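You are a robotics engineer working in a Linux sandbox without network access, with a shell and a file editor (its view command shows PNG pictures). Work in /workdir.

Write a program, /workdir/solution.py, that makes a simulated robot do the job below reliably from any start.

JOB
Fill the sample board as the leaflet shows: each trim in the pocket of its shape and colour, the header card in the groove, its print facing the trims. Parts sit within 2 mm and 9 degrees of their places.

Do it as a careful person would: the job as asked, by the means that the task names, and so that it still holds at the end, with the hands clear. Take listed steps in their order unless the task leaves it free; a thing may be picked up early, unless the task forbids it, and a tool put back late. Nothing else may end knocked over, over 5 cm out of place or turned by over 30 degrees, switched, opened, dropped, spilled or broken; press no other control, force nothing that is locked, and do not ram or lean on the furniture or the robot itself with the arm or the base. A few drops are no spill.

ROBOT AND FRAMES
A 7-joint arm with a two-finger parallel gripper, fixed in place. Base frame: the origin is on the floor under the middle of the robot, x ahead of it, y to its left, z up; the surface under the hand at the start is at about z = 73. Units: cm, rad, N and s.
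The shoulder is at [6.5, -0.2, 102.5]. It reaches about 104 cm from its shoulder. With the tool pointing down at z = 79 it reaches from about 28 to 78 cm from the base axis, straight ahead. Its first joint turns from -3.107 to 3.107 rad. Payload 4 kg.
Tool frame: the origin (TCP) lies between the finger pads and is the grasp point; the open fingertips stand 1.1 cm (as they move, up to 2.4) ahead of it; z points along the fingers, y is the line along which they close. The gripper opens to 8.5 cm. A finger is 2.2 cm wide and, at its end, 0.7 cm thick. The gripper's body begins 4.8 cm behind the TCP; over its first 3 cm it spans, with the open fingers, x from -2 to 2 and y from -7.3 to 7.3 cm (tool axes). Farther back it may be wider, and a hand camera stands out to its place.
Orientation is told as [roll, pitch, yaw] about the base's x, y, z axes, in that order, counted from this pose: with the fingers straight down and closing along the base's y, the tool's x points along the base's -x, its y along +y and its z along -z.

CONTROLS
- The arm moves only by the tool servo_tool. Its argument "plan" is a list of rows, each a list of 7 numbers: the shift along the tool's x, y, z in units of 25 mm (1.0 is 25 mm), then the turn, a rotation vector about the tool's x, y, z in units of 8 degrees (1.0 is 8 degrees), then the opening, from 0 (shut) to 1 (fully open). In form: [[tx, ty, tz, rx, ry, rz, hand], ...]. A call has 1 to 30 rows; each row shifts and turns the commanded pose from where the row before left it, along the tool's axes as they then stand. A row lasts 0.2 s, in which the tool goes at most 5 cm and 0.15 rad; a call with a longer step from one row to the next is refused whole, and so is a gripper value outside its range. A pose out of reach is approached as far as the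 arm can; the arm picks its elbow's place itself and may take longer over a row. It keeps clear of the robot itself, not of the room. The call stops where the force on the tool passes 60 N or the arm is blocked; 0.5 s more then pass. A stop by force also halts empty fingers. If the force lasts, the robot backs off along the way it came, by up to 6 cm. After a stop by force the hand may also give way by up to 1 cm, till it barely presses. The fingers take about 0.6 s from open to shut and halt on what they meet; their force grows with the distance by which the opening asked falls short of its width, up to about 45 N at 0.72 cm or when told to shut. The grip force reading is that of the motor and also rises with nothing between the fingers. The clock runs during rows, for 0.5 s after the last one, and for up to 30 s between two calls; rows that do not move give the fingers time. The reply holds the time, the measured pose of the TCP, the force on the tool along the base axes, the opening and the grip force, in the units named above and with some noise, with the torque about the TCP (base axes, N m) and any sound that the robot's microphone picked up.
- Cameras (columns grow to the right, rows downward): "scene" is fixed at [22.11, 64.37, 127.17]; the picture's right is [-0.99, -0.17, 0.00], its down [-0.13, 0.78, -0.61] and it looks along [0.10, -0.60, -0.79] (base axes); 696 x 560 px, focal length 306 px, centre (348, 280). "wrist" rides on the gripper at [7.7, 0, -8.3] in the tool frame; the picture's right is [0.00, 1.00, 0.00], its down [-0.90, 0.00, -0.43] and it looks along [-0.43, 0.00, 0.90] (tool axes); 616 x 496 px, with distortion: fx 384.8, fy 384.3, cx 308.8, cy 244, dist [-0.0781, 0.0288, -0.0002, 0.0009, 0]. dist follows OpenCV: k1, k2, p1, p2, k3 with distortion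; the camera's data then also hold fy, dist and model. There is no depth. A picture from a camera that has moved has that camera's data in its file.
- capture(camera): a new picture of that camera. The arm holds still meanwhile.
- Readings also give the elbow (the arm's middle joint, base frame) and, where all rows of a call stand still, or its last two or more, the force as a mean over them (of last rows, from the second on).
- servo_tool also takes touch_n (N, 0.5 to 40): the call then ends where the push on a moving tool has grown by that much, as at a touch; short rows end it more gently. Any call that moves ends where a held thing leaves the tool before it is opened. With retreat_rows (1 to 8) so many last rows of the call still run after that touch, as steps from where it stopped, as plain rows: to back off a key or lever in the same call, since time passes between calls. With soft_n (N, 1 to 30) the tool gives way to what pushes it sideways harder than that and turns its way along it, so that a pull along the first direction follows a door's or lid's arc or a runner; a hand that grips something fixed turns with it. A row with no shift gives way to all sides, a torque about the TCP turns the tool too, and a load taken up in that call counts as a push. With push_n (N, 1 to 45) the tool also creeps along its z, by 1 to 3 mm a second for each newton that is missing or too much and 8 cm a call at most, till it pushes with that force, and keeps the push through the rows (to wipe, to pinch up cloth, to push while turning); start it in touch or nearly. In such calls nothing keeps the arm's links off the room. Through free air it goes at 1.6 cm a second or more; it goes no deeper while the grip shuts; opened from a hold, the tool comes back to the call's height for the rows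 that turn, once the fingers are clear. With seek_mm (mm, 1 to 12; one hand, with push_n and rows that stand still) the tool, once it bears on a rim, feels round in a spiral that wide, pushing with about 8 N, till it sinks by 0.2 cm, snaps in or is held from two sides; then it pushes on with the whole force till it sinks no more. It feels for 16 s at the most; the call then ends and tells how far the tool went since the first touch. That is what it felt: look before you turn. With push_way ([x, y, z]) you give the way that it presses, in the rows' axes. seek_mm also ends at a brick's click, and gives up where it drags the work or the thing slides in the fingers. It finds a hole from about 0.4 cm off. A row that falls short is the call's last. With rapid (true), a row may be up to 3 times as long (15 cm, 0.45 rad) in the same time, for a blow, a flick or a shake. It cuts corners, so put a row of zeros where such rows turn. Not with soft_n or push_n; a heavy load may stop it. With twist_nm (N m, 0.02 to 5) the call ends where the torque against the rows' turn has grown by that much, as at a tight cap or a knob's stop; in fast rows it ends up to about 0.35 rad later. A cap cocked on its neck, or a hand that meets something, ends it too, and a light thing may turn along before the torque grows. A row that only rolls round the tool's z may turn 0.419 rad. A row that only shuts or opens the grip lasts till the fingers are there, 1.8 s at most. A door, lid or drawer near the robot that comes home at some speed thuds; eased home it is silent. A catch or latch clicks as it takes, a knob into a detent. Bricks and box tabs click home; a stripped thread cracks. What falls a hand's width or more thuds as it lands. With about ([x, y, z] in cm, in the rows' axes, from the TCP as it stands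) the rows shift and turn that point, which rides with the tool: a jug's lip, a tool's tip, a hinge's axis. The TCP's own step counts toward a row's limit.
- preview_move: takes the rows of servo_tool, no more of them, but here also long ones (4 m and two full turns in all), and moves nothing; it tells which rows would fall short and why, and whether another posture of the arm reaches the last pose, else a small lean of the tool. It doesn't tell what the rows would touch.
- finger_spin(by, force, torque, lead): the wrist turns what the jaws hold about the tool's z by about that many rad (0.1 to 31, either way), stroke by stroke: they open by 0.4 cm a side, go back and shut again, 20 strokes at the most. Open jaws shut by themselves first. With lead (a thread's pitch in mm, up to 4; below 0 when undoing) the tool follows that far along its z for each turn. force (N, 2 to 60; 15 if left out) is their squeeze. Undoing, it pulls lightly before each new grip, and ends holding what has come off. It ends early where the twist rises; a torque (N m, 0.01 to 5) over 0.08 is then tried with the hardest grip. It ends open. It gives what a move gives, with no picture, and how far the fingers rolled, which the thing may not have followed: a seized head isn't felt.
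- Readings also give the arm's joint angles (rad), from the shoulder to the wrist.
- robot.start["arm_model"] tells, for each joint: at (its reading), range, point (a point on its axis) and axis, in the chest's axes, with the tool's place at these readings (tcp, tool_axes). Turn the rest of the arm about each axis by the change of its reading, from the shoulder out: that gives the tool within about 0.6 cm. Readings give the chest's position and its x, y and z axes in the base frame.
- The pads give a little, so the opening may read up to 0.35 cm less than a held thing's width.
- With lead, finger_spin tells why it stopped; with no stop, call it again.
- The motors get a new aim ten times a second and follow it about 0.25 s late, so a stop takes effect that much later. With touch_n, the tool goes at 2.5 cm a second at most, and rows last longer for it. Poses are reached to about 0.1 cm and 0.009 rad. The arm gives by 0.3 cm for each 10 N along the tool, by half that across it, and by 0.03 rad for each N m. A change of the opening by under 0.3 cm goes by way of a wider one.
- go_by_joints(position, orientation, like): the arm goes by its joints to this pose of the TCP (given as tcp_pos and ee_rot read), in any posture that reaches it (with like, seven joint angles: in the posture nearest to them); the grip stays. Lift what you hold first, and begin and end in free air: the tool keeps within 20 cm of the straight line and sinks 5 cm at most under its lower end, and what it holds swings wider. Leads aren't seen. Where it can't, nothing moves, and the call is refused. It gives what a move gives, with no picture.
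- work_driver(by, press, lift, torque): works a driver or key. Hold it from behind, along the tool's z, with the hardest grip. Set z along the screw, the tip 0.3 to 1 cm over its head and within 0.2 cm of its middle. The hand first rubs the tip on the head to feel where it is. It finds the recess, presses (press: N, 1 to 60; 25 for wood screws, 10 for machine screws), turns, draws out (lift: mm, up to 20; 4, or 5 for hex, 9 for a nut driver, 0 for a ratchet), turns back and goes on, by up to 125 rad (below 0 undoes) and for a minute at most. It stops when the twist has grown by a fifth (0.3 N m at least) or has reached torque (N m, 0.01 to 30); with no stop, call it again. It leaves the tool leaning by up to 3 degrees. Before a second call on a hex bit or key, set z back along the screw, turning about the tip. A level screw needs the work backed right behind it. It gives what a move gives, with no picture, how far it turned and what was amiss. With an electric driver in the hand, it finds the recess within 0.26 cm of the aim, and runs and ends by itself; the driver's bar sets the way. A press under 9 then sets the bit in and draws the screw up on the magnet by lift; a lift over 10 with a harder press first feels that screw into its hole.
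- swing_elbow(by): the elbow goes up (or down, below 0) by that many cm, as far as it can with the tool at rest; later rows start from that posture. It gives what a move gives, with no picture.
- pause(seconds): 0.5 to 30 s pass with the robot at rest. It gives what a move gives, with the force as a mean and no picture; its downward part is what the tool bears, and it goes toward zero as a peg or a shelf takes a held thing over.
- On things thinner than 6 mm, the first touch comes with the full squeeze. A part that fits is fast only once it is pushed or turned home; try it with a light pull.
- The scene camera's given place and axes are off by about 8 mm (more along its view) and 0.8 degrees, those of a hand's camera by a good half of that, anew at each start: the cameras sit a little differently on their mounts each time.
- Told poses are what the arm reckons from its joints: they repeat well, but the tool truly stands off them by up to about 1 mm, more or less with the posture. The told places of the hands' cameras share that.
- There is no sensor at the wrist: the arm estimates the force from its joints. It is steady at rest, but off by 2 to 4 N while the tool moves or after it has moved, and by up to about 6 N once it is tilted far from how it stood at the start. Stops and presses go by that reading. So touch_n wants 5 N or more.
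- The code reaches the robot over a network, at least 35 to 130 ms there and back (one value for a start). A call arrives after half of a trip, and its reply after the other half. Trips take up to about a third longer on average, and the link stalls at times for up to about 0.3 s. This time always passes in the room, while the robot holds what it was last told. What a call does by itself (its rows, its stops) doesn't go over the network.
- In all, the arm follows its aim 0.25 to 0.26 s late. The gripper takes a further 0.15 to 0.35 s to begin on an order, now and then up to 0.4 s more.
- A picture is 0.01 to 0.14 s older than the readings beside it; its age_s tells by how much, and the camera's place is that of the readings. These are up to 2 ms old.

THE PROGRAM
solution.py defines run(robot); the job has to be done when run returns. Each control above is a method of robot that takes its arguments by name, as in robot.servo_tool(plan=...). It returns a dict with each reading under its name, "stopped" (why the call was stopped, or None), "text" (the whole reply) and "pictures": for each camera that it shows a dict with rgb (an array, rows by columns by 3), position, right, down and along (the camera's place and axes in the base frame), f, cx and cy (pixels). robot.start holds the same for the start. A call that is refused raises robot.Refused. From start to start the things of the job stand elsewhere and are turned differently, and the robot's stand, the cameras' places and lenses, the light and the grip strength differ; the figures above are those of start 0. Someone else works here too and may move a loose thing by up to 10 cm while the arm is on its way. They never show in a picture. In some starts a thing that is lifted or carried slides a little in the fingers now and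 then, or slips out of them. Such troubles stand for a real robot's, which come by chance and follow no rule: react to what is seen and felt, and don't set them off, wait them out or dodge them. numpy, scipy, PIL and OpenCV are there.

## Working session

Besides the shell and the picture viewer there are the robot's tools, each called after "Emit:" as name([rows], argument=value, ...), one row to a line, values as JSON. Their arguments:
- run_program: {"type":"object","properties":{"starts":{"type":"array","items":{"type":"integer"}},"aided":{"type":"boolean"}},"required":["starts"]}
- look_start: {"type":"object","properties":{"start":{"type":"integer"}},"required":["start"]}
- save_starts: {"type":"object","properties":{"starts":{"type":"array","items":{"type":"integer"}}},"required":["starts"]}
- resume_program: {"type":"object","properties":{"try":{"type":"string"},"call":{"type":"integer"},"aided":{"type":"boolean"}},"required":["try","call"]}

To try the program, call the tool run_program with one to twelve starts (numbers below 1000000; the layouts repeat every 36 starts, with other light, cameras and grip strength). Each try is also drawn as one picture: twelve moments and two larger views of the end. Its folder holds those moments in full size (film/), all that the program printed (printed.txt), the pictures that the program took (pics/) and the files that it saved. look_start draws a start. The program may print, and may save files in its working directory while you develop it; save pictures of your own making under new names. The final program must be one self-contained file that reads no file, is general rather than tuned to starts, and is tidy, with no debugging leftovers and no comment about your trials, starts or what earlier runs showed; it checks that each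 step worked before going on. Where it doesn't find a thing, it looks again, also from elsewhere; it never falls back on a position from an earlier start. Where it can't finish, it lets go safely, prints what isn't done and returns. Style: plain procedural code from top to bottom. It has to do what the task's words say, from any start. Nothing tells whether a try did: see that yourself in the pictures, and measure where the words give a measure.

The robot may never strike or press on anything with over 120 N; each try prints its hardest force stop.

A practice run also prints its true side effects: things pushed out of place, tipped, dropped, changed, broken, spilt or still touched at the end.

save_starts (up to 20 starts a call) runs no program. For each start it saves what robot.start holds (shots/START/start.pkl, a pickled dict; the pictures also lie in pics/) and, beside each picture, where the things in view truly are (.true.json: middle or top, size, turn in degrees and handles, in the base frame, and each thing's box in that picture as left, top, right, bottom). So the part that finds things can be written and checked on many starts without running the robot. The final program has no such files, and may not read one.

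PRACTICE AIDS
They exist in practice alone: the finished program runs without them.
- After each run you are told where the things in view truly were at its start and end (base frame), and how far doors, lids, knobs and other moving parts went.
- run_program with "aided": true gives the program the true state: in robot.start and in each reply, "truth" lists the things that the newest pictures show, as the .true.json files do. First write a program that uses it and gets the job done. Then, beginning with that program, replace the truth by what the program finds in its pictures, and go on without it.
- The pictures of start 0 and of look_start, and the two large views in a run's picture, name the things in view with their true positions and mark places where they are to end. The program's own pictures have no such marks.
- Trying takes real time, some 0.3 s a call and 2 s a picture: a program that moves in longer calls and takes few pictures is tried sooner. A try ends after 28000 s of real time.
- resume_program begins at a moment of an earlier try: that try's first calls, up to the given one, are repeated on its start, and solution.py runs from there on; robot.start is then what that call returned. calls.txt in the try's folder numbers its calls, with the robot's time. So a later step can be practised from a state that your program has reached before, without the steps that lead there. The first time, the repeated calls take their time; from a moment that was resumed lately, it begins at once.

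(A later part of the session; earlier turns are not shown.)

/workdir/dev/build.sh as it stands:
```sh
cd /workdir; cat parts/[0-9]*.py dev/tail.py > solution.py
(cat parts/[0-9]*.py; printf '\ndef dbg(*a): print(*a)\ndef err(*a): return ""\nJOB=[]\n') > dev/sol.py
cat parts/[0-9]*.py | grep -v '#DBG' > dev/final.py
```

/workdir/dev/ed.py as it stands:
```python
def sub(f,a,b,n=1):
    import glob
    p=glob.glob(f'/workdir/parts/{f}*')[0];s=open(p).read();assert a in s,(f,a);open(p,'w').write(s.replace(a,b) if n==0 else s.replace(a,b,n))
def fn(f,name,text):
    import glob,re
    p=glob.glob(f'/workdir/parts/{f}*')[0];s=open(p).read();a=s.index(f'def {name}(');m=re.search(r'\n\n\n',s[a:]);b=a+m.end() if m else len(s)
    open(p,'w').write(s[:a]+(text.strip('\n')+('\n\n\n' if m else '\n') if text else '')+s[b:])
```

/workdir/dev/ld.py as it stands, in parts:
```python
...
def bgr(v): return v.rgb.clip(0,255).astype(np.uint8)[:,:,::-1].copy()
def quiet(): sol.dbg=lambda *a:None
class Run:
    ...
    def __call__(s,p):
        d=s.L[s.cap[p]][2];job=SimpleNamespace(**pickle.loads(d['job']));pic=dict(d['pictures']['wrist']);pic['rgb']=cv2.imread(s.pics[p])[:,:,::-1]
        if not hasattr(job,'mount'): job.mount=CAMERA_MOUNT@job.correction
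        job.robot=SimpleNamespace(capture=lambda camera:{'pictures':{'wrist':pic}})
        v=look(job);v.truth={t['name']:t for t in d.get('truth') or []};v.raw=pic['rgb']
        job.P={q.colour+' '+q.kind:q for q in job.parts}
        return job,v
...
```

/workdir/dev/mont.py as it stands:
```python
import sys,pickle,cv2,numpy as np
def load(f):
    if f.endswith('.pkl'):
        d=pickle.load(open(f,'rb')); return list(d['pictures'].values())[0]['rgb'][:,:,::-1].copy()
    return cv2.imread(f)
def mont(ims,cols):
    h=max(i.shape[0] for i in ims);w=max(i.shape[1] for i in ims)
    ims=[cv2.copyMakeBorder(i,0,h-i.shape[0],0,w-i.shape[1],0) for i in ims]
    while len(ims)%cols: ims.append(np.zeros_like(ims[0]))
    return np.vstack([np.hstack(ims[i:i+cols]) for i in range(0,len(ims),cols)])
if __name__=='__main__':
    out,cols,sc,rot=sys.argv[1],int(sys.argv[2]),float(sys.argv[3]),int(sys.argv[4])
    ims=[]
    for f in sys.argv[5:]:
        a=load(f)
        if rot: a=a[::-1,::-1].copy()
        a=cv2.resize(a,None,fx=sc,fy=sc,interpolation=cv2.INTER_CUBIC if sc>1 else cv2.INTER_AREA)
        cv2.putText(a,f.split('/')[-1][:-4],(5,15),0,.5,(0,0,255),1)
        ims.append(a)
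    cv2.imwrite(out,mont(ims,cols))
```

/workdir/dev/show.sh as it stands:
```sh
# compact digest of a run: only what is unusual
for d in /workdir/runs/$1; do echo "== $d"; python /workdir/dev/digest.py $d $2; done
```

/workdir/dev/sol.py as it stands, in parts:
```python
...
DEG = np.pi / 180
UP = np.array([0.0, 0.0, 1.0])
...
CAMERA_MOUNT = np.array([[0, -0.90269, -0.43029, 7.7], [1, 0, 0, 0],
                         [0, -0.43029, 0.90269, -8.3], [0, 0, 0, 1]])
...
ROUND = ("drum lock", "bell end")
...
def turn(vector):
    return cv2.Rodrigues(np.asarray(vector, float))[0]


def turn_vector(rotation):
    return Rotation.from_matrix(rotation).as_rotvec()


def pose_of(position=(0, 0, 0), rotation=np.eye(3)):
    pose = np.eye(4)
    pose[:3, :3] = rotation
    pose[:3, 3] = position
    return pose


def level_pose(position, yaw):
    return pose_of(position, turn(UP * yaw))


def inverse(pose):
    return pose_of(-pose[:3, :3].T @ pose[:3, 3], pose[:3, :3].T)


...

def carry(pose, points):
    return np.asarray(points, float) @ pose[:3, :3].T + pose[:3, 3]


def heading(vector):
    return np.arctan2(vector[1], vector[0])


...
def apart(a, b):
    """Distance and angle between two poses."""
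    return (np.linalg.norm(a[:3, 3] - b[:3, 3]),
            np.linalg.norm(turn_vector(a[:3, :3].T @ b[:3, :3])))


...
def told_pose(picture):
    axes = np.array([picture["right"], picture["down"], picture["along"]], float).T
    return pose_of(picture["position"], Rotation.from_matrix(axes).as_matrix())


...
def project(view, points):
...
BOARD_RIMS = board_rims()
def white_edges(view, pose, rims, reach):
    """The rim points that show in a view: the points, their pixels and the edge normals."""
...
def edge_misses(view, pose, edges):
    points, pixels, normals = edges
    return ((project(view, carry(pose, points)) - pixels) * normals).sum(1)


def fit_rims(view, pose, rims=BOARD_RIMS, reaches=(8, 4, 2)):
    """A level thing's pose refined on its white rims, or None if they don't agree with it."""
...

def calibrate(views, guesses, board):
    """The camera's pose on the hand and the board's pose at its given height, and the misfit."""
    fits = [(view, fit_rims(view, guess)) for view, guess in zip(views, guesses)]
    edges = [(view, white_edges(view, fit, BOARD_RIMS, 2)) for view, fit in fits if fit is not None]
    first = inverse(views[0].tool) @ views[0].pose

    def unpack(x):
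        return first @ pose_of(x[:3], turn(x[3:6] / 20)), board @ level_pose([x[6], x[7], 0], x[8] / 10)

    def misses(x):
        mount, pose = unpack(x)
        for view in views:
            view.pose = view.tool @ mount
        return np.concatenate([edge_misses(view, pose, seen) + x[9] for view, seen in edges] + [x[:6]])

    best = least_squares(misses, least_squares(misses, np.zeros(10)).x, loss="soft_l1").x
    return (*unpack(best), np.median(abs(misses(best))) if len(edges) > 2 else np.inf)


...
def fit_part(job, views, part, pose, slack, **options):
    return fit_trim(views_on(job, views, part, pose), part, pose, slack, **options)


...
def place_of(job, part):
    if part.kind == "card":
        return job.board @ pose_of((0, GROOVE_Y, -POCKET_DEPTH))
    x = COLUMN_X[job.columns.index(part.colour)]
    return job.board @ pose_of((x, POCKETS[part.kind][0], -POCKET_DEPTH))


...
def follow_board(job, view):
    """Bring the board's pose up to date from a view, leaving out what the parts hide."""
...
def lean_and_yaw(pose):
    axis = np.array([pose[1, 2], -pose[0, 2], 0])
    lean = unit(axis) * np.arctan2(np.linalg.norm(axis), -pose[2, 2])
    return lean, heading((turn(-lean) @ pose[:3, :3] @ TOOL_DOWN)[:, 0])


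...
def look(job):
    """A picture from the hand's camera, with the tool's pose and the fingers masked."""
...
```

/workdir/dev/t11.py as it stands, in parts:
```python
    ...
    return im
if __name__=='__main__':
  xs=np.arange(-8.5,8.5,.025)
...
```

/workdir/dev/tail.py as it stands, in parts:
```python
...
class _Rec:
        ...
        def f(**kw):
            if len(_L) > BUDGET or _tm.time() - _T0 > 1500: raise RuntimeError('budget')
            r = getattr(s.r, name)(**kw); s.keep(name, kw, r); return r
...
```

View /workdir/v/a.png

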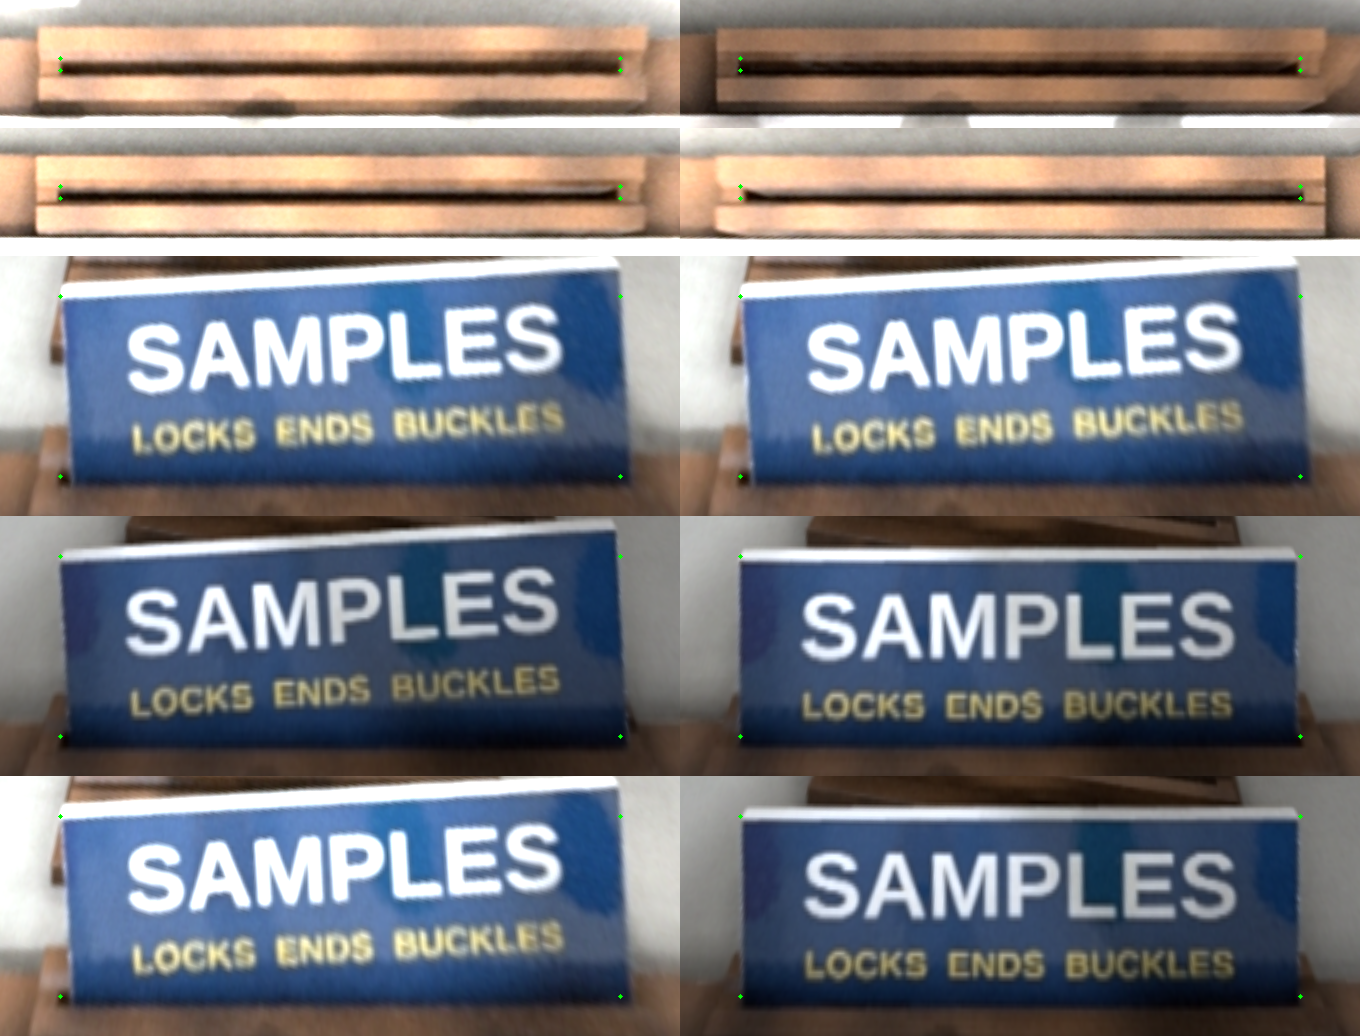

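```bash
cd /workdir/dev && sh show.sh '010_start[91]*'; grep -e '^c2[1-4][0-9] ' ../runs/010_start3/dbg.txt | cut -c1-170 | sed -n 5,24p; for s in 9 14; do grep -e 'top edge' -e ' end \[' -e 'card' ../runs/010_start$s/dbg.txt | cut -c1-120; grep sunk ../runs/010_start$s/dbg.txt | tail -1; done
```

```text
== /workdir/runs/010_start14
c32 p14 PLAN red drum lock 61.600 [23.584 19.705 -1.8] 1.000 (True 1.450 1.800 10.000)
    c43 p17 sunk [-0.031 0.002 0.147] [-0.9, 2.7, 1.4]
c46 p18 PLAN yellow drum lock 89.300 [-2.287 -15.204 -1.842] 1.000 (True 1.104 1.800 0.000)
    c54 p21 held 0.436 -0.018 0.840 err [-0.16 0.14 0.04] tilt 0
c60 p22 PLAN green drum lock 110.300 [25.596 -0.149 -1.414] 1.000 (True 1.673 1.800 0.000)
    c71 p25 sunk [-0.013 0.016 0.245] [-0.9, 2.2, 2.5]
    c74 p25 sunk again [0.037 -0.024 0.265] [-1.1, 0.6, 0.3]
    c75 p26 low err [-0.25 0.1 -0.06] tilt 0
    c80 p27 sunk [0.002 -0.008 0.235] [-1.6, 1.4, 2.2]
    c84 p27 sunk again [-0.048 0.032 -0.125] [-0.7, 1.5, 4.6]
c87 p28 PLAN blue drum lock 162.700 [29.445 10.956 -1.805] 1.000 (True 2.042 1.800 10.000)
    c98 p31 sunk [-0.002 0.015 0.251] [-0.1, 1.7, 1.0]
    c101 p31 sunk again [-0.012 -0.035 -0.079] [-3.2, 2.4, 2.1]
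c104 p32 PLAN red twin lock 195.500 [-26.67 -16.53 -1.821] 1.000 (True 1.730 2.600 10.000)
    c115 p35 sunk [0.011 -0.033 0.263] [0.6, 0.1, 1.3]
    c118 p35 sunk again [-0.009 0.057 -0.047] [0.2, 1.0, 0.7]
c121 p36 PLAN yellow twin lock 229.100 [-23.816 15.462 -1.194] 0.000 (False 7.718 2.600 20.000)
    c129 p38 put down [0.059 0.018 -0.083] [0.6, 1.4, 0.1]
    c137 p41 inspect [0.79 0.81 0.814 0.794 0.824 0.811] [-0.047 0.999 0.02] err [-0.03 -0.01 0.14] tilt 90
c137 p41 PLAN yellow twin lock 260.500 [-19.467 9.674 -0.744] 0.020 (False 6.549 2.600 -30.000)
    (cut short)
c139 p42 PLAN yellow twin lock 267.100 [-19.405 9.721 -0.744] 0.020 (False 6.653 2.600 -30.000)
    c147 p44 put down [0.022 0.01 -0.094] [2.4, 2.5, 0.4]
    c155 p47 inspect [0.692 0.889 0.889 0.951 0.884 0.884] [0. 0. 1.] err [-0.03 0.03 0.02] tilt 0
c155 p47 PLAN yellow twin lock 299.500 [-20.588 8.111 -1.444] 1.000 (True 1.110 2.600 0.000)
    c166 p50 sunk [0.017 -0.051 0.322] [0.8, 0.7, 1.3]
    c169 p50 sunk again [-0.063 0.039 -0.068] [-1.7, -1.7, 1.6]
c172 p51 PLAN green twin lock 331.100 [-11.933 15.634 -1.864] 1.000 (True 1.075 2.600 0.000)
    c183 p54 sunk [0.026 -0.02 0.281] [1.7, 2.2, 0.0]
    c186 p54 sunk again [-0.114 0. 0.191] [0.7, 1.2, -0.7]
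c189 p55 PLAN blue twin lock 362.300 [22.62 10.127 -1.513] 1.000 (True 0.977 2.600 0.000)
    c200 p58 sunk [0.068 -0.018 0.305] [-0.5, 1.4, 0.7]
    c203 p58 sunk again [-0.042 -0.018 -0.085] [0.3, -0.3, 2.7]
c206 p59 PLAN red bell end 391.600 [30.472 6.612 -1.878] 1.000 (True 1.506 1.500 0.000)
    c214 p62 held 0.000 0.000 0.834 err [-0.23 0.15 -0.06] tilt 1
    c217 p62 sunk [0.044 0.022 0.229] [-0.9, 0.4, 2.7]
    c220 p62 sunk again [-0.056 -0.058 -0.131] [1.0, 1.5, 0.6]
c223 p63 PLAN yellow bell end 423.100 [-13.877 -13.979 -1.898] 1.000 (True 2.189 1.500 10.000)
    (cut short)
c225 p64 PLAN yellow bell end 427.900 [-13.959 -14.182 -1.898] 1.000 (True 2.193 1.500 10.000)
    c236 p67 sunk [0.059 -0.053 0.31] [-0.1, -0.2, 2.2]
    c239 p67 sunk again [-0.061 0.067 -0.09] [-1.7, -1.0, 2.2]
c242 p68 PLAN green bell end 457.500 [-31.988 17.76 -1.903] 1.000 (True 1.517 1.500 0.000)
    c247 p70 see 0.388 [-0.09 0.037] 0.000 err [-0.23 0.16 0.02] tilt 0
    c253 p71 sunk [0.036 -0.059 0.26] [1.2, 0.4, 0.7]
    c256 p71 sunk again [-0.104 0.021 -0.09] [-1.5, 0.3, 1.8]
c259 p72 PLAN blue bell end 489.200 [19.888 -2.115 -1.514] 1.000 (True 1.365 1.500 0.000)
    c270 p75 sunk [0.015 0.041 0.258] [0.7, 0.8, 2.6]
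    c273 p75 sunk again [0.005 0.011 0.258] [-0.1, 0.5, 0.3]
    c274 p76 low err [-0.25 0.16 -0.01] tilt 0
    c279 p77 sunk [0.051 0.059 0.244] [1.5, 2.1, 0.0]
    c283 p77 sunk again [-0.129 0.019 -0.156] [1.1, 0.3, 1.6]
c286 p78 PLAN red buckle 540.900 [25.009 -15.951 -1.9] 1.000 (True 1.188 4.400 0.000)
    c297 p81 sunk [-0.005 -0.005 0.207] [0.0, 0.0, 0.4]
c328 p90 PLAN blue buckle 604.700 [23.35 27.468 -1.914] 1.000 (False 9.854 2.700 45.000)
    c330 p91 see 1.000 [-0.251 -0.107] 0.304 err [-0.03 -0.14 0.02] tilt 0
    c336 p92 put down [0.016 -0.04 -0.051] [2.0, 3.1, 1.7]
    c344 p95 inspect [0.869 0.828 0.825 0.876 0.83 0.827] [0. 0. 1.] err [-0.01 0.05 0.02] tilt 0
c344 p95 PLAN blue buckle 638.100 [20.881 10.139 -1.514] 1.000 (True 2.560 2.700 0.000)
    c355 p98 sunk [-0.031 0.005 0.176] [2.6, 1.3, 1.3]
c360 p100 find card 0.926 [0.064 -0.011 -0.047] err [-0.08 0.03 0.02] tilt 0
    c376 p104 seat? header card 0.772 [-0.099 -0.136] 0.037
    c378 p105 seat? green twin lock 0.707 [-0.358 0.168] 0.102
    c378 p105 seat? yellow bell end 0.563 [-0.087 0.056] 0.000
clean blocks 3 last c381 p106 seat? green twin lock 0.839 [ 
== /workdir/runs/010_start9
c61 p22 PLAN green drum lock 111.900 [25.123 -12.962 -0.885] 0.000 (False 6.369 1.800 0.000)
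    c69 p24 put down [-0.003 0.004 0.031] [-0.4, 1.5, 1.7]
    c77 p27 inspect [1.056 0.972 0.966 1.052 0.968 0.97] [0.006 1. -0.] err [-0.01 -0.03 -0.04] tilt 90
c77 p27 PLAN green drum lock 147.400 [22.405 -5.899 -0.495] -0.000 (False 5.834 1.800 -30.000)
    c87 p29 put down [0.039 -0.067 0.049] [-1.5, -2.9, -2.1]
    c96 p32 inspect [1.041 0.949 0.963 1.035 0.969 0.963] [-0.003 -0.003 1.] err [-0. 0. -0.01] tilt 0
c153 p48 PLAN green twin lock 295.200 [-15.26 -6.457 -1.399] 1.000 (True 1.637 2.600 0.000)
    (cut short)
c169 p53 PLAN blue twin lock 320.700 [19.209 16.969 -1.786] 1.000 (True 2.781 2.600 20.000)
    c180 p56 sunk [-0.003 0.012 0.381] [-1.4, -0.3, 1.2]
    c183 p56 sunk again [-0.003 -0.038 0.401] [-0.9, 0.6, 1.5]
    c184 p57 low err [-0.19 -0.28 -0.03] tilt 1
    c189 p58 sunk [0.028 -0.004 0.414] [-0.6, -0.2, 0.0]
    c193 p58 sunk again [-0.092 -0.044 0.024] [-2.4, -1.7, 1.7]
    c196 p59 seat? blue twin lock 0.768 [-0.072 -0.19] 0.065
    c202 p62 seat? blue twin lock 0.768 [0.321 0.071] 0.123
c202 p62 PLAN red bell end 384.400 [-1.032 -18.423 -1.846] 1.000 (True 1.414 1.500 0.000)
    c207 p64 see 0.557 [0.025 0.025] 0.000 err [0.06 0.04 -0.03] tilt 0
    c210 p65 held 0.176 -0.033 0.823 err [0. 0.02 -0.06] tilt 0
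    c228 p72 inspect [0.975 0.9 0.899 0.975 0.903 0.905] [0. 0. 1.] err [0.11 0.03 -0.03] tilt 0
c228 p72 PLAN yellow bell end 427.500 [-19.298 -9.644 -1.398] 1.000 (True 3.572 1.500 10.000)
    c236 p75 held 0.410 -0.085 0.902 err [0.06 -0.04 -0.08] tilt 6
c299 p92 PLAN green buckle 555.400 [-10.098 -17.293 -1.758] 1.000 (True 2.494 2.700 0.000)
    c311 p95 sunk [0.017 0.002 0.306] [-2.3, -1.2, 1.5]
    c314 p95 sunk again [-0.033 -0.018 0.046] [-0.4, -0.6, 1.6]
c333 p101 find card 0.949 [0.044 0.057 -0.061] err [0.02 -0.02 -0.04] tilt 0
    c345 p104 sunk [-0.021 0.007 0.582] [0.3, 0.3, 1.3]
    c348 p104 sunk again [-0.051 0.047 -0.008] [-0.5, 1.4, 0.3]
    c352 p105 seat? header card 0.845 [-0.125 -0.168] 0.067
    c368 p109 seat? header card 0.821 [-0.099 -0.13] 0.003
    c370 p110 seat? green buckle 0.981 [-0.183 0.022] 0.153
clean blocks 13 last c373 p111 seat? green buckle 0.901 [-0.0
c217 p67 seat? red buckle 0.985 [-0.006  0.039] 0.173
c217 p67 PLAN yellow buckle 362.300 [ -8.817 -17.151  -1.822] 1.000 (True 3.025 2.700 -10.000)
c219 p68 see 0.989 [-0.027 -0.153] 0.138 err [ 0.02 -0.01 -0.07] tilt 0
c222 p69 see 0.995 [0.004 0.007] 0.051 err [ 0.03 -0.01 -0.07] tilt 0
c223 p69 closed 2.680 [-0.7, -0.1, 1.5]
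c225 p70 held 0.938 -0.004 0.753 err [-0.02 -0.01 -0.14] tilt 0
c225 p70 board ([ 0.034 -0.042 -0.012] 0.025)
c228 p70 STOP stopped in row 11: the force on the tool changed by as much  0.081 0.003 [-0.4, 0.6, 2.4] 2.680 [0.213, 0.6, 0.133, 2.162, 0.248, 0.41, 1.237]
c228 p70   sunk [ 0.013  0.006 -0.021] [-0.4, 0.6, 2.4]
c231 p71 board ([0.013 0.041 0.033] 0.009)
c231 p71 seat? yellow buckle 0.991 [-0.041 -0.012] 0.215
c245 p78 seat? green buckle 0.000 [0. 0.] 0.000
c245 p78 seat? green buckle 0.000 [0. 0.] 0.000
c245 p78 seat? green buckle 0.000 [0. 0.] 0.000
c245 p78 inspect [1.022 0.945 0.95  1.024 0.946 0.951] [0. 0. 1.] err [ 0.01  0.03 -0.07] tilt 0
c245 p78 PLAN green buckle 415.200 [-33.327  -9.755  -1.844] 1.000 (True 3.918 2.700 20.000)
c247 p79 see 0.994 [-0.065 -0.041] 0.126 err [-0.06 -0.01 -0.07] tilt 0
c33 p14 card [56.204 36.598 73.768] 0.572 {'left tray': array([-19.772,   1.671]), 'right tray': array([20.939,  2.09 ])
c333 p101 find card 0.949 [ 0.044  0.057 -0.061] err [ 0.02 -0.02 -0.04] tilt 0
c333 p101 seat? header card 0.000 [0. 0.] 0.000
c335 p102 top edge ([0.032 0.045 0.021] 0.570 err [ 0.07 -0.01 -0.02] tilt 0)
c335 p102   end [7.032 0.115 5.5  ] err [ 0.04 -0.04 -0.04] tilt 0
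c338 p103 top edge ([-0.063  0.019  0.04 ] 0.075 err [0.09 0.01 0.04] tilt 0)
c338 p103   end [6.937 0.028 5.501] err [ 0.07 -0.01  0.  ] tilt 0
c342 p104 top edge ([0.002 0.019 0.019] 0.017 err [-3.38 -3.61  3.38] tilt 0)
c342 p104   end [7.003 0.021 5.5  ] err [-3.39 -3.62  3.36] tilt 0
c352 p105 find card 0.845 [-0.041  0.037 -0.006] err [-3.55 -3.61  0.65] tilt 0
c352 p105 seat? header card 0.845 [-0.125 -0.168] 0.067
c354 p106 top edge ([ 0.101  0.136 -0.002] 0.748 err [-3.38 -3.59  0.65] tilt 0)
c354 p106   end [7.1   0.228 5.498] err [-3.48 -3.68  0.65] tilt 0
c357 p107 top edge ([0.054 0.03  0.003] 0.104 err [-3.41 -3.64  0.68] tilt 0)
c357 p107   end [7.054 0.043 5.499] err [-3.43 -3.66  0.68] tilt 0
c361 p108 top edge ([-0.001  0.015  0.025] 0.054 err [-3.34 -3.66  3.38] tilt 0)
c361 p108   end [7.    0.022 5.5  ] err [-3.35 -3.67  3.35] tilt 0
c368 p109 find card 0.815 [-0.051  0.032 -0.006] err [-3.59 -3.66  0.66] tilt 0
c368 p109 seat? header card 0.821 [-0.099 -0.13 ] 0.003
c364 p108   sunk [-0.046  0.034  0.018] [-0.4, -0.3, 2.5]
c32 p14 card [ 61.551 -19.74   73.818] 0.471 {'left tray': array([-20.6 ,   2.15]), 'right tray': array([20.94,  2.09]),
c360 p100 find card 0.926 [ 0.064 -0.011 -0.047] err [-0.08  0.03  0.02] tilt 0
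c360 p100 seat? header card 0.000 [0. 0.] 0.000
c362 p101 top edge ([0.003 0.107 0.021] 0.479 err [0.03 0.01 0.04] tilt 0)
c362 p101   end [7.004 0.167 5.5  ] err [-0.08  0.03  0.02] tilt 0
c365 p102 top edge ([-0.085  0.031  0.093] 0.189 err [0.1  0.05 0.13] tilt 0)
c365 p102   end [6.925 0.06  5.501] err [0.07 0.04 0.04] tilt 0
c369 p103 top edge ([-0.012  0.024  0.08 ] 0.211 err [-5.89  0.76  3.58] tilt 0)
c369 p103   end [6.997 0.055 5.5  ] err [-5.91  0.75  3.5 ] tilt 0
c376 p104 find card 0.768 [-0.016  0.048  0.003] err [-5.86  0.8   0.68] tilt 0
c376 p104 seat? header card 0.772 [-0.099 -0.136] 0.037
c372 p103   sunk [ 0.039 -0.023 -0.027] [1.7, 0.2, 3.6]
```

```bash
cd /workdir/dev && grep -e face -e calib -e ' board ' -e ' see ' -e ' held ' -e ' find ' ../runs/010_start14/dbg.txt | sed 's/  */ /g' | cut -c1-90 | head -64; grep -h -e face -e calib ../runs/010_start[379]/dbg.txt
```

```text
c2 p1 find 0.797 [ 47.8 -18.2 74.8]
c15 p6 face 0.018 [-2.0, 1.2, 2.3]
c32 p14 calib [ 6.987 0.506 -7.738] [ 47.202 -18.965 74.818] 0.398
c34 p15 see 0.936 [-0.18 -0.014] 0.000 err [-0.13 -0.02 0.02] tilt 0
c37 p16 see 0.766 [-0.048 0.017] 0.000 err [-0.17 -0.01 0.02] tilt 0
c40 p17 held 0.817 0.020 0.913 err [-0.23 0.08 -0.09] tilt 0
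c40 p17 board ([-0.11 0.001 0.053] -0.121)
c46 p18 board ([ 0.032 0.004 -0.011] -0.034)
c48 p19 see 0.944 [-0.139 0.107] 0.000 err [-0.12 0.14 0.02] tilt 0
c51 p20 see 0.821 [-0.037 0.008] 0.000 err [-0.15 0.15 0.02] tilt 0
c54 p21 held 0.436 -0.018 0.840 err [-0.16 0.14 0.04] tilt 0
c54 p21 board ([-0.039 0.004 0.002] 0.063)
c60 p22 board ([ 0.025 -0.024 -0.03 ] -0.110)
c62 p23 see 0.966 [-0.118 0.002] 0.000 err [-0.1 0.03 0.02] tilt 0
c65 p24 see 0.817 [-0.071 0.022] 0.000 err [-0.17 0.05 0.02] tilt 0
c68 p25 held 0.569 0.031 0.852 err [-0.16 0.06 -0.01] tilt 0
c68 p25 board ([ 0.002 -0.004 0.04 ] 0.220)
c77 p27 held 0.603 0.031 0.852 err [-0.19 0.06 -0.04] tilt 0
c77 p27 board ([0.023 0.001 0.02 ] 0.030)
c87 p28 board ([-0.012 0. -0.07 ] -0.240)
c89 p29 see 0.966 [0.002 0.06 ] 0.000 err [0.14 0.12 0.02] tilt 0
c92 p30 see 0.848 [-0.022 0.057] 0.000 err [0.12 0.18 0.02] tilt 0
c95 p31 held 0.721 0.024 0.918 err [-0.13 0.06 -0.11] tilt 0
c95 p31 board ([-0.009 0.04 -0.016] 0.131)
c104 p32 board ([ 0.018 -0.011 0.032] 0.029)
c106 p33 see 1.000 [0.028 0.035] 0.501 err [-0.11 0.13 0.02] tilt 0
c109 p34 see 0.946 [0.041 0.034] 0.147 err [-0.07 0.16 0.02] tilt 0
c112 p35 held 1.000 -0.028 0.911 err [-0.15 0.06 0.03] tilt 0
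c112 p35 board ([-0.025 -0.013 0.045] -0.087)
c121 p36 board ([ 0.019 0.023 -0.023] -0.088)
c123 p37 see 0.802 [-0.177 -0.05 ] 0.453 err [-0.26 0.05 0.07] tilt 90
c126 p38 see 0.860 [-0.02 0.015] 0.195 err [-0.28 0.06 0.07] tilt 90
c139 p42 see 0.734 [ 0.046 -0.062] 1.528 err [-0.02 -0.06 0.14] tilt 90
c141 p43 see 0.746 [-0.048 -0.04 ] 0.215 err [-0.06 -0.1 0.14] tilt 90
c144 p44 see 0.620 [-0.016 -0.077] 0.016 err [-0.08 -0.17 0.14] tilt 90
c157 p48 see 0.839 [0.034 0.1 ] 0.010 err [0. 0.13 0.02] tilt 0
c160 p49 see 0.735 [-0.006 0.082] 1.022 err [-0. 0.21 0.02] tilt 0
c163 p50 held 0.806 0.017 0.836 err [-0.17 0.09 -0.05] tilt 0
c163 p50 board ([ 0.043 -0.008 0.035] 0.184)
c172 p51 board ([ 0.016 -0.017 -0.015] -0.037)
c174 p52 see 0.969 [-0.072 0.049] 0.221 err [-0.06 0.13 0.02] tilt 0
c177 p53 see 0.873 [-0.011 0.075] 0.170 err [-0.07 0.21 0.02] tilt 0
c180 p54 held 0.899 0.007 0.839 err [-0.17 -0.01 -0.02] tilt 1
c180 p54 board ([ 0.006 -0.014 0.036] 0.003)
c189 p55 board ([0.003 0.023 0.014] 0.019)
c191 p56 see 0.932 [-0.147 -0.015] 0.995 err [-0.09 0.02 0.02] tilt 0
c194 p57 see 0.837 [-0.087 0.029] 0.566 err [-0.18 0.05 0.02] tilt 0
c197 p58 held 0.575 -0.013 0.837 err [-0.15 0.03 -0. ] tilt 0
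c197 p58 board ([-0.057 -0.007 -0.069] 0.069)
c206 p59 board ([0.058 0.024 0.034] 0.038)
c208 p60 see 0.880 [-0.124 0.146] 0.000 err [-0.02 0.15 0.02] tilt 0
c211 p61 see 0.867 [-0.031 0.042] 0.000 err [-0.05 0.2 0.02] tilt 0
c214 p62 held 0.000 0.000 0.834 err [-0.23 0.15 -0.06] tilt 1
c214 p62 board ([-0.015 0.012 0.013] 0.049)
c223 p63 board ([ 0.07 -0.021 0.006] -0.202)
c225 p64 see 0.888 [-0.203 0.082] 0.000 err [-0.04 0.1 0.02] tilt 0
c227 p65 see 0.875 [0.011 0.007] 0.000 err [-0.03 0.11 0.02] tilt 0
c230 p66 see 0.825 [-0.001 0.043] 0.000 err [-0.03 0.15 0.02] tilt 0
c233 p67 held 0.847 -0.043 0.914 err [-0.2 0.07 0.05] tilt 0
c233 p67 board ([-0.038 -0.015 0.012] -0.042)
c242 p68 board ([ 0.006 0.005 -0.007] -0.009)
c244 p69 see 0.848 [-0.132 0.002] 0.000 err [-0.14 0.12 0.02] tilt 0
c247 p70 see 0.388 [-0.09 0.037] 0.000 err [-0.23 0.16 0.02] tilt 0
c250 p71 held 0.727 0.002 0.832 err [-0.19 0.09 -0.01] tilt 1
c16 p6 face -0.072 [0.3, 0.5, 1.0]
c33 p14 calib [ 7.115  0.477 -7.949] [47.233 -4.008 74.728] 0.209
c15 p6 face -0.052 [-0.6, 0.2, 1.2]
c32 p14 calib [ 7.669  0.326 -7.462] [46.837 27.035 74.748] 0.236
c16 p6 face -0.032 [-1.4, 0.1, 2.2]
c33 p14 calib [ 7.767  0.091 -8.18 ] [46.825 26.976 74.768] 0.220
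```

```bash
cd /workdir/dev && cat > t12.py <<'E'
from ld import *
ims=[]
for a in sys.argv[2:]:
    R=Run(sys.argv[1]);job,v=R(int(a));im=(bgr(v)*1.3).clip(0,255).astype(np.uint8);follow_board(job,v)
    for x in project(v,carry(job.board,BOARD_RIMS[:,:3])): cv2.circle(im,tuple(x.round().astype(int)),0,(0,255,0),-1)
    ims.append(im)
cv2.imwrite('../v/a.png',mont(ims,2))
E
python t12.py 010_start14 4 25 62 75
```

```text
board (array([-0.03, -0.35,  0.75]), -0.3222822059757703)
board (array([ 0.  , -0.  ,  0.04]), 0.22296173525270838)
board (array([-0.02,  0.01,  0.01]), 0.03846860083578174)
board (array([-0.04,  0.02, -0.  ]), 0.1156484980856876)
```

View /workdir/v/a.png

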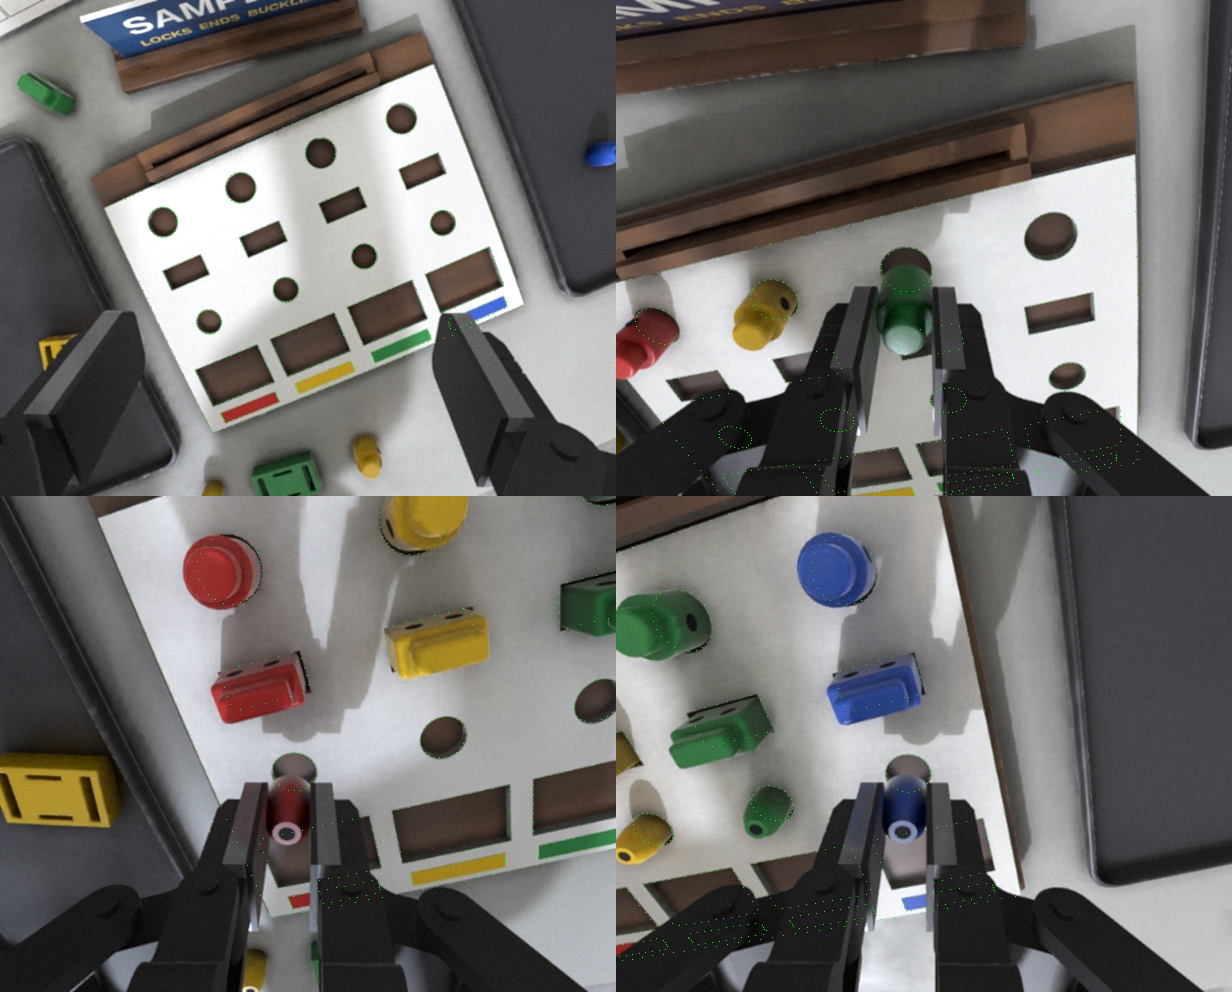

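```bash
cd /workdir/dev && cat > t13.py <<'E'
# where the told TCP lies in each picture's own frame, from a 6-dof board fit and the true board
from ld import *
quiet()
def true_board(R):
    job,v=R(len(R.cap)-1);T={}
    for i in R.cap[-6:]:
        for t in R.L[i][2]['truth']: T[t['name']]=t
    P=np.array([(carry(inverse(job.board),place_of(job,q)[:3,3])[:2],T[n]['centre'][:2]) for n,q in job.P.items() if n in T and q.kind!='card' and q.seated])
    x=least_squares(lambda x:(carry(level_pose((*x[:2],0),x[2]),np.c_[P[:,0],0*P[:,0,0]])[:,:2]-P[:,1]).ravel(),[*job.board[:2,3],heading(job.board[:,0])]).x
    return level_pose((*x[:2],74.8),x[2]),job
if __name__=='__main__':
    R=Run(sys.argv[1]);B,J=true_board(R);print(B[:3,3],heading(B[:,0])/DEG)
    for p in list(range(1,15))+[int(l.split()[1][1:]) for l in R.lines if ' held ' in l][::2]:
        job,v=R(p);v.pose=v.tool@J.mount;f=fit_rims(v,B)
        if f is None: continue
        e=white_edges(v,f,BOARD_RIMS,2)
        def cam(x): return v.tool@pose_of(x[:3],turn(x[3:6]))@J.mount
        def res(x): v.pose=cam(x);return edge_misses(v,B,e)+x[6]
        s=least_squares(res,np.zeros(7),loss='soft_l1',f_scale=.3);x=s.x
        print(p,len(e[0]),'tool',x[:3],'world',v.tool[:3,:3]@x[:3],'rot w',v.tool[:3,:3]@x[3:6]/DEG,np.median(abs(s.fun)).round(2),'yaw',round(lean_and_yaw(v.tool)[1]/DEG),apart(v.tool,job.aim)[0].round(2), apart(told_pose(R.L[R.cap[p]][2]['pictures']['wrist']),v.tool@R(1)[0].mount)[0].round(3))
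E
python t13.py 010_start14; python t13.py 010_start3
```

```text
[ 47.29 -19.06  74.8 ] -89.86107348709221
1 648 tool [0.2  0.12 0.12] world [ 0.17 -0.21 -0.03] rot w [ 0.24  0.58 -0.11] 0.06 yaw 156 0.05 0.223
2 606 tool [-0.04  0.04  0.15] world [ 0.05 -0.03 -0.15] rot w [-0.37  0.01 -0.05] 0.09 yaw -74 0.04 0.155
3 622 tool [0.09 0.12 0.13] world [ 0.15 -0.04 -0.13] rot w [-0.27  0.48 -0.05] 0.08 yaw -143 0.03 0.197
4 615 tool [0.21 0.05 0.16] world [ 0.21 -0.15 -0.07] rot w [0.18 0.49 0.03] 0.09 yaw 156 0.02 0.247
5 631 tool [ 0.19 -0.08  0.13] world [ 0.1  -0.18 -0.12] rot w [0.45 0.23 0.12] 0.1 yaw 96 0.02 0.153
6 619 tool [-0.01 -0.12  0.09] world [ 0.06 -0.11 -0.09] rot w [ 0.21 -0.27  0.1 ] 0.09 yaw 27 0.04 0.109
7 626 tool [0.4  0.04 0.03] world [ 0.3  -0.24  0.14] rot w [0.16 0.44 0.04] 0.11 yaw 147 0.04 0.242
8 323 tool [0.21 0.12 0.07] world [ 0.17 -0.19  0.02] rot w [0.13 0.19 0.08] 0.13 yaw 160 0.03 0.22
9 193 tool [0.26 0.16 0.07] world [ 0.28 -0.13  0.04] rot w [0.04 0.56 0.08] 0.12 yaw -174 0.04 0.22
11 282 tool [ 0.22 -0.02  0.19] world [ 0.27 -0.07 -0.08] rot w [0.04 0.6  0.13] 0.08 yaw 162 0.03 0.234
12 59 tool [ 0.14 -0.12  0.11] world [ 0.21  0.   -0.04] rot w [-0.08  0.48  0.03] 0.07 yaw 145 0.02 0.225
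13 251 tool [ 0.24 -0.08  0.17] world [ 0.26 -0.14 -0.05] rot w [0.18 0.42 0.09] 0.09 yaw 137 0.02 0.225
14 173 tool [ 0.23 -0.05  0.17] world [ 0.2  -0.2  -0.06] rot w [0.31 0.2  0.09] 0.13 yaw 125 0.03 0.196
17 167 tool [0.2  0.05 0.15] world [ 0.21 -0.1  -0.11] rot w [0.07 0.52 0.1 ] 0.09 yaw 165 0.07 0.238
25 196 tool [0.21 0.04 0.15] world [ 0.19 -0.1  -0.15] rot w [ 0.1   0.63 -0.  ] 0.13 yaw 165 0.05 0.23
31 97 tool [0.19 0.05 0.18] world [ 0.2  -0.1  -0.14] rot w [0.19 0.58 0.06] 0.15 yaw 165 0.04 0.223
[47.23 -4.01 74.8 ] -89.85125271924281
1 648 tool [-0.01  0.05 -0.09] world [-0.05 -0.05  0.07] rot w [ 0.04 -0.12  0.24] 0.08 yaw 174 0.01 0.269
2 627 tool [-0.03 -0.03 -0.05] world [-0.01 -0.04  0.05] rot w [0.01 0.14 0.19] 0.1 yaw -55 0.06 0.102
3 618 tool [-0.01 -0.03 -0.05] world [-0.03  0.    0.05] rot w [-0.03 -0.09  0.19] 0.09 yaw -125 0.03 0.264
4 576 tool [-0.02  0.02 -0.07] world [-0.04 -0.01  0.06] rot w [-0.07 -0.08  0.19] 0.1 yaw 175 0.05 0.295
5 616 tool [ 0.01  0.02 -0.08] world [-0.02 -0.02  0.08] rot w [ 0.06 -0.1   0.22] 0.08 yaw 115 0.02 0.229
6 612 tool [-0.03  0.02 -0.05] world [0.01 0.04 0.05] rot w [0.04 0.06 0.25] 0.09 yaw 45 0.02 0.144
7 631 tool [ 0.09  0.05 -0.03] world [ 0.02 -0.08  0.07] rot w [0.02 0.09 0.24] 0.11 yaw 142 0.07 0.314
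8 290 tool [-0.04  0.18 -0.21] world [-0.   -0.22  0.18] rot w [0.37 0.17 0.18] 0.17 yaw -146 0.03 0.259
9 187 tool [-0.1   0.09 -0.24] world [-0.14 -0.16  0.18] rot w [ 0.35 -0.16  0.27] 0.14 yaw -155 0.04 0.27
10 50 tool [ 0.11  0.89 -0.34] world [ 0.24 -0.86  0.36] rot w [ 2.07  0.65 -0.25] 0.09 yaw -161 0.04 0.272
11 328 tool [ 0.   -0.03 -0.1 ] world [-0.04  0.03  0.09] rot w [ 0.06 -0.11  0.17] 0.09 yaw 176 0.04 0.311
12 89 tool [ 0.12 -0.2  -0.12] world [0.13 0.16 0.15] rot w [-0.35  0.19  0.12] 0.08 yaw 157 0.03 0.291
13 266 tool [-0.   -0.05 -0.12] world [-0.02  0.07  0.1 ] rot w [-0.13 -0.22  0.18] 0.09 yaw 150 0.05 0.308
14 204 tool [-0.06 -0.09  0.02] world [ 0.02  0.1  -0.04] rot w [-0.08 -0.16  0.06] 0.15 yaw 138 0.01 0.33
17 197 tool [-0.01 -0.01 -0.09] world [-0.    0.01  0.09] rot w [ 0.11 -0.01  0.18] 0.09 yaw 165 0.03 0.301
26 228 tool [ 0.02 -0.   -0.09] world [ 0.03 -0.    0.08] rot w [ 0.05 -0.06  0.11] 0.16 yaw 165 0.02 0.258
34 223 tool [-0.03  0.01 -0.05] world [-0.03 -0.01  0.05] rot w [0.01 0.05 0.12] 0.19 yaw 180 0.04 0.307
42 283 tool [-0.01  0.02 -0.08] world [ 0.01 -0.02  0.08] rot w [ 0.07 -0.13  0.16] 0.1 yaw 180 0.08 0.254
50 206 tool [-0.03  0.02 -0.07] world [-0.03 -0.01  0.07] rot w [ 0.11 -0.09  0.21] 0.18 yaw 165 0.02 0.294
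```

```bash
cd /workdir/dev && python - <<'E'
from ed import *
fn('20','calibrate','''
def camera_over_board(view, guess):
    """The camera's pose in the board's frame, from that view alone, or None."""
    board = fit_rims(view, guess)
    if board is None:
        return None
    for reach in (3, 2):
        edges = white_edges(view, board, BOARD_RIMS, reach)
        change = least_squares(lambda x: edge_misses(view, nudged(board, x), edges) + x[6],
                               np.zeros(7), loss="cauchy", f_scale=reach / 5).x
        board = nudged(board, change)
    return inverse(board) @ view.pose


def calibrate(sights, board):
    """From pairs of the tool's pose and the camera's pose over the board: the camera's pose on
    the hand, the board's pose at its given height, and the misfit."""
    def misses(x):
        mount, pose = nudged(CAMERA_MOUNT, x), nudged(board, x[6:] * (1, 1, 0, 1, 1, 1))
        errors = [inverse(tool) @ pose @ camera @ inverse(mount) for tool, camera in sights]
        return np.concatenate([np.r_[error[:3, 3], 30 * turn_vector(error[:3, :3])] for error in errors])

    best = least_squares(lambda x: np.r_[misses(x), 0.01 * x], np.zeros(12)).x
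    pose = board @ level_pose((*best[6:8], 0), best[11])
    return nudged(CAMERA_MOUNT, best), pose, abs(misses(best)).max()
''')
sub('00','''def carry(pose''','''def nudged(pose, by):
    """A pose shifted along and turned about its own axes."""
    return pose @ pose_of(by[:3], turn(by[3:6]))


def carry(pose''')
E
sh build.sh; cat > t14.py <<'E'
from t13 import *
for d in sys.argv[1:]:
    R=Run(d);B,J=true_board(R);J=R(15)[0];S=[]
    for p in range(2,7):
        job,v=R(p);v.pose=v.tool@J.mount;S.append((v.tool,camera_over_board(v,J.board)))
    mount,board,miss=calibrate(S,J.board)
    D=mount@inverse(J.mount);print(d,'miss',round(miss,3),'mount change',D[:3,3],turn_vector(D[:3,:3])/DEG,'board',board[:3,3]-B[:3,3])
    for M in (J.mount,mount):
        Y=[];Z=[]
        for p in [int(l.split()[1][1:]) for l in R.lines if ' held ' in l]:
            job,v=R(p);job.mount=M;v=look(job);q=min((q for q in job.parts if q.in_hand is not None and not q.seated),key=lambda q:np.linalg.norm(place_of(job,q)[:3,3]-v.tool[:3,3]))
            P=v.tool@q.in_hand;ax=turn(UP*lean_and_yaw(v.tool)[1]);f,s=fit_part(job,[v],q,P,(0,.3,.3,0,0,0),axes=ax,reaches=(10,5,3,2))
            if s>.5 and q.kind in ROUND: Y.append((f[:3,3]-P[:3,3])@ax[:,1])
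            q.pose=P;follow_board(job,v);Z.append(job.board[2,3]-board[2,3])
        print('   y',np.array(Y),' z',np.mean(Z).round(3),np.std(Z).round(3))
E
python t14.py 010_start14 010_start3 010_start7 010_start9
```

```text
010_start14 miss 0.047 mount change [0.07 0.   0.1 ] [-0.03 -0.43  0.16] board [-0.07  0.09  0.02]
   y [-0.02 -0.01 -0.   -0.02 -0.04 -0.01 -0.05 -0.04]  z 0.082 0.034
   y [-0.02 -0.01 -0.01 -0.02 -0.04 -0.01 -0.05 -0.05]  z 0.012 0.011
010_start3 miss 0.051 mount change [-0.02 -0.01  0.01] [ 0.05  0.04 -0.45] board [ 0.02  0.   -0.07]
   y [-0.02 -0.02 -0.02 -0.01  0.08  0.06 -0.01 -0.01]  z 0.001 0.016
   y [-0.03 -0.03 -0.03 -0.02  0.07  0.06 -0.02 -0.02]  z -0.015 0.015
010_start7 miss 0.047 mount change [-0.02  0.02  0.02] [0.06 0.06 0.01] board [ 0.02 -0.01 -0.05]
   y [-0.02 -0.02 -0.03 -0.02 -0.02 -0.02 -0.02]  z 0.006 0.015
   y [-0.   -0.   -0.02 -0.01 -0.01 -0.01 -0.  ]  z -0.016 0.016
010_start9 miss 0.042 mount change [-0.03  0.02 -0.  ] [0.07 0.12 0.08] board [-0.09 -0.14 -0.03]
   y [-0.03 -0.02 -0.02 -0.12 -0.04 -0.03]  z -0.013 0.013
   y [-0.    0.   -0.   -0.1  -0.01 -0.  ]  z -0.019 0.012
```

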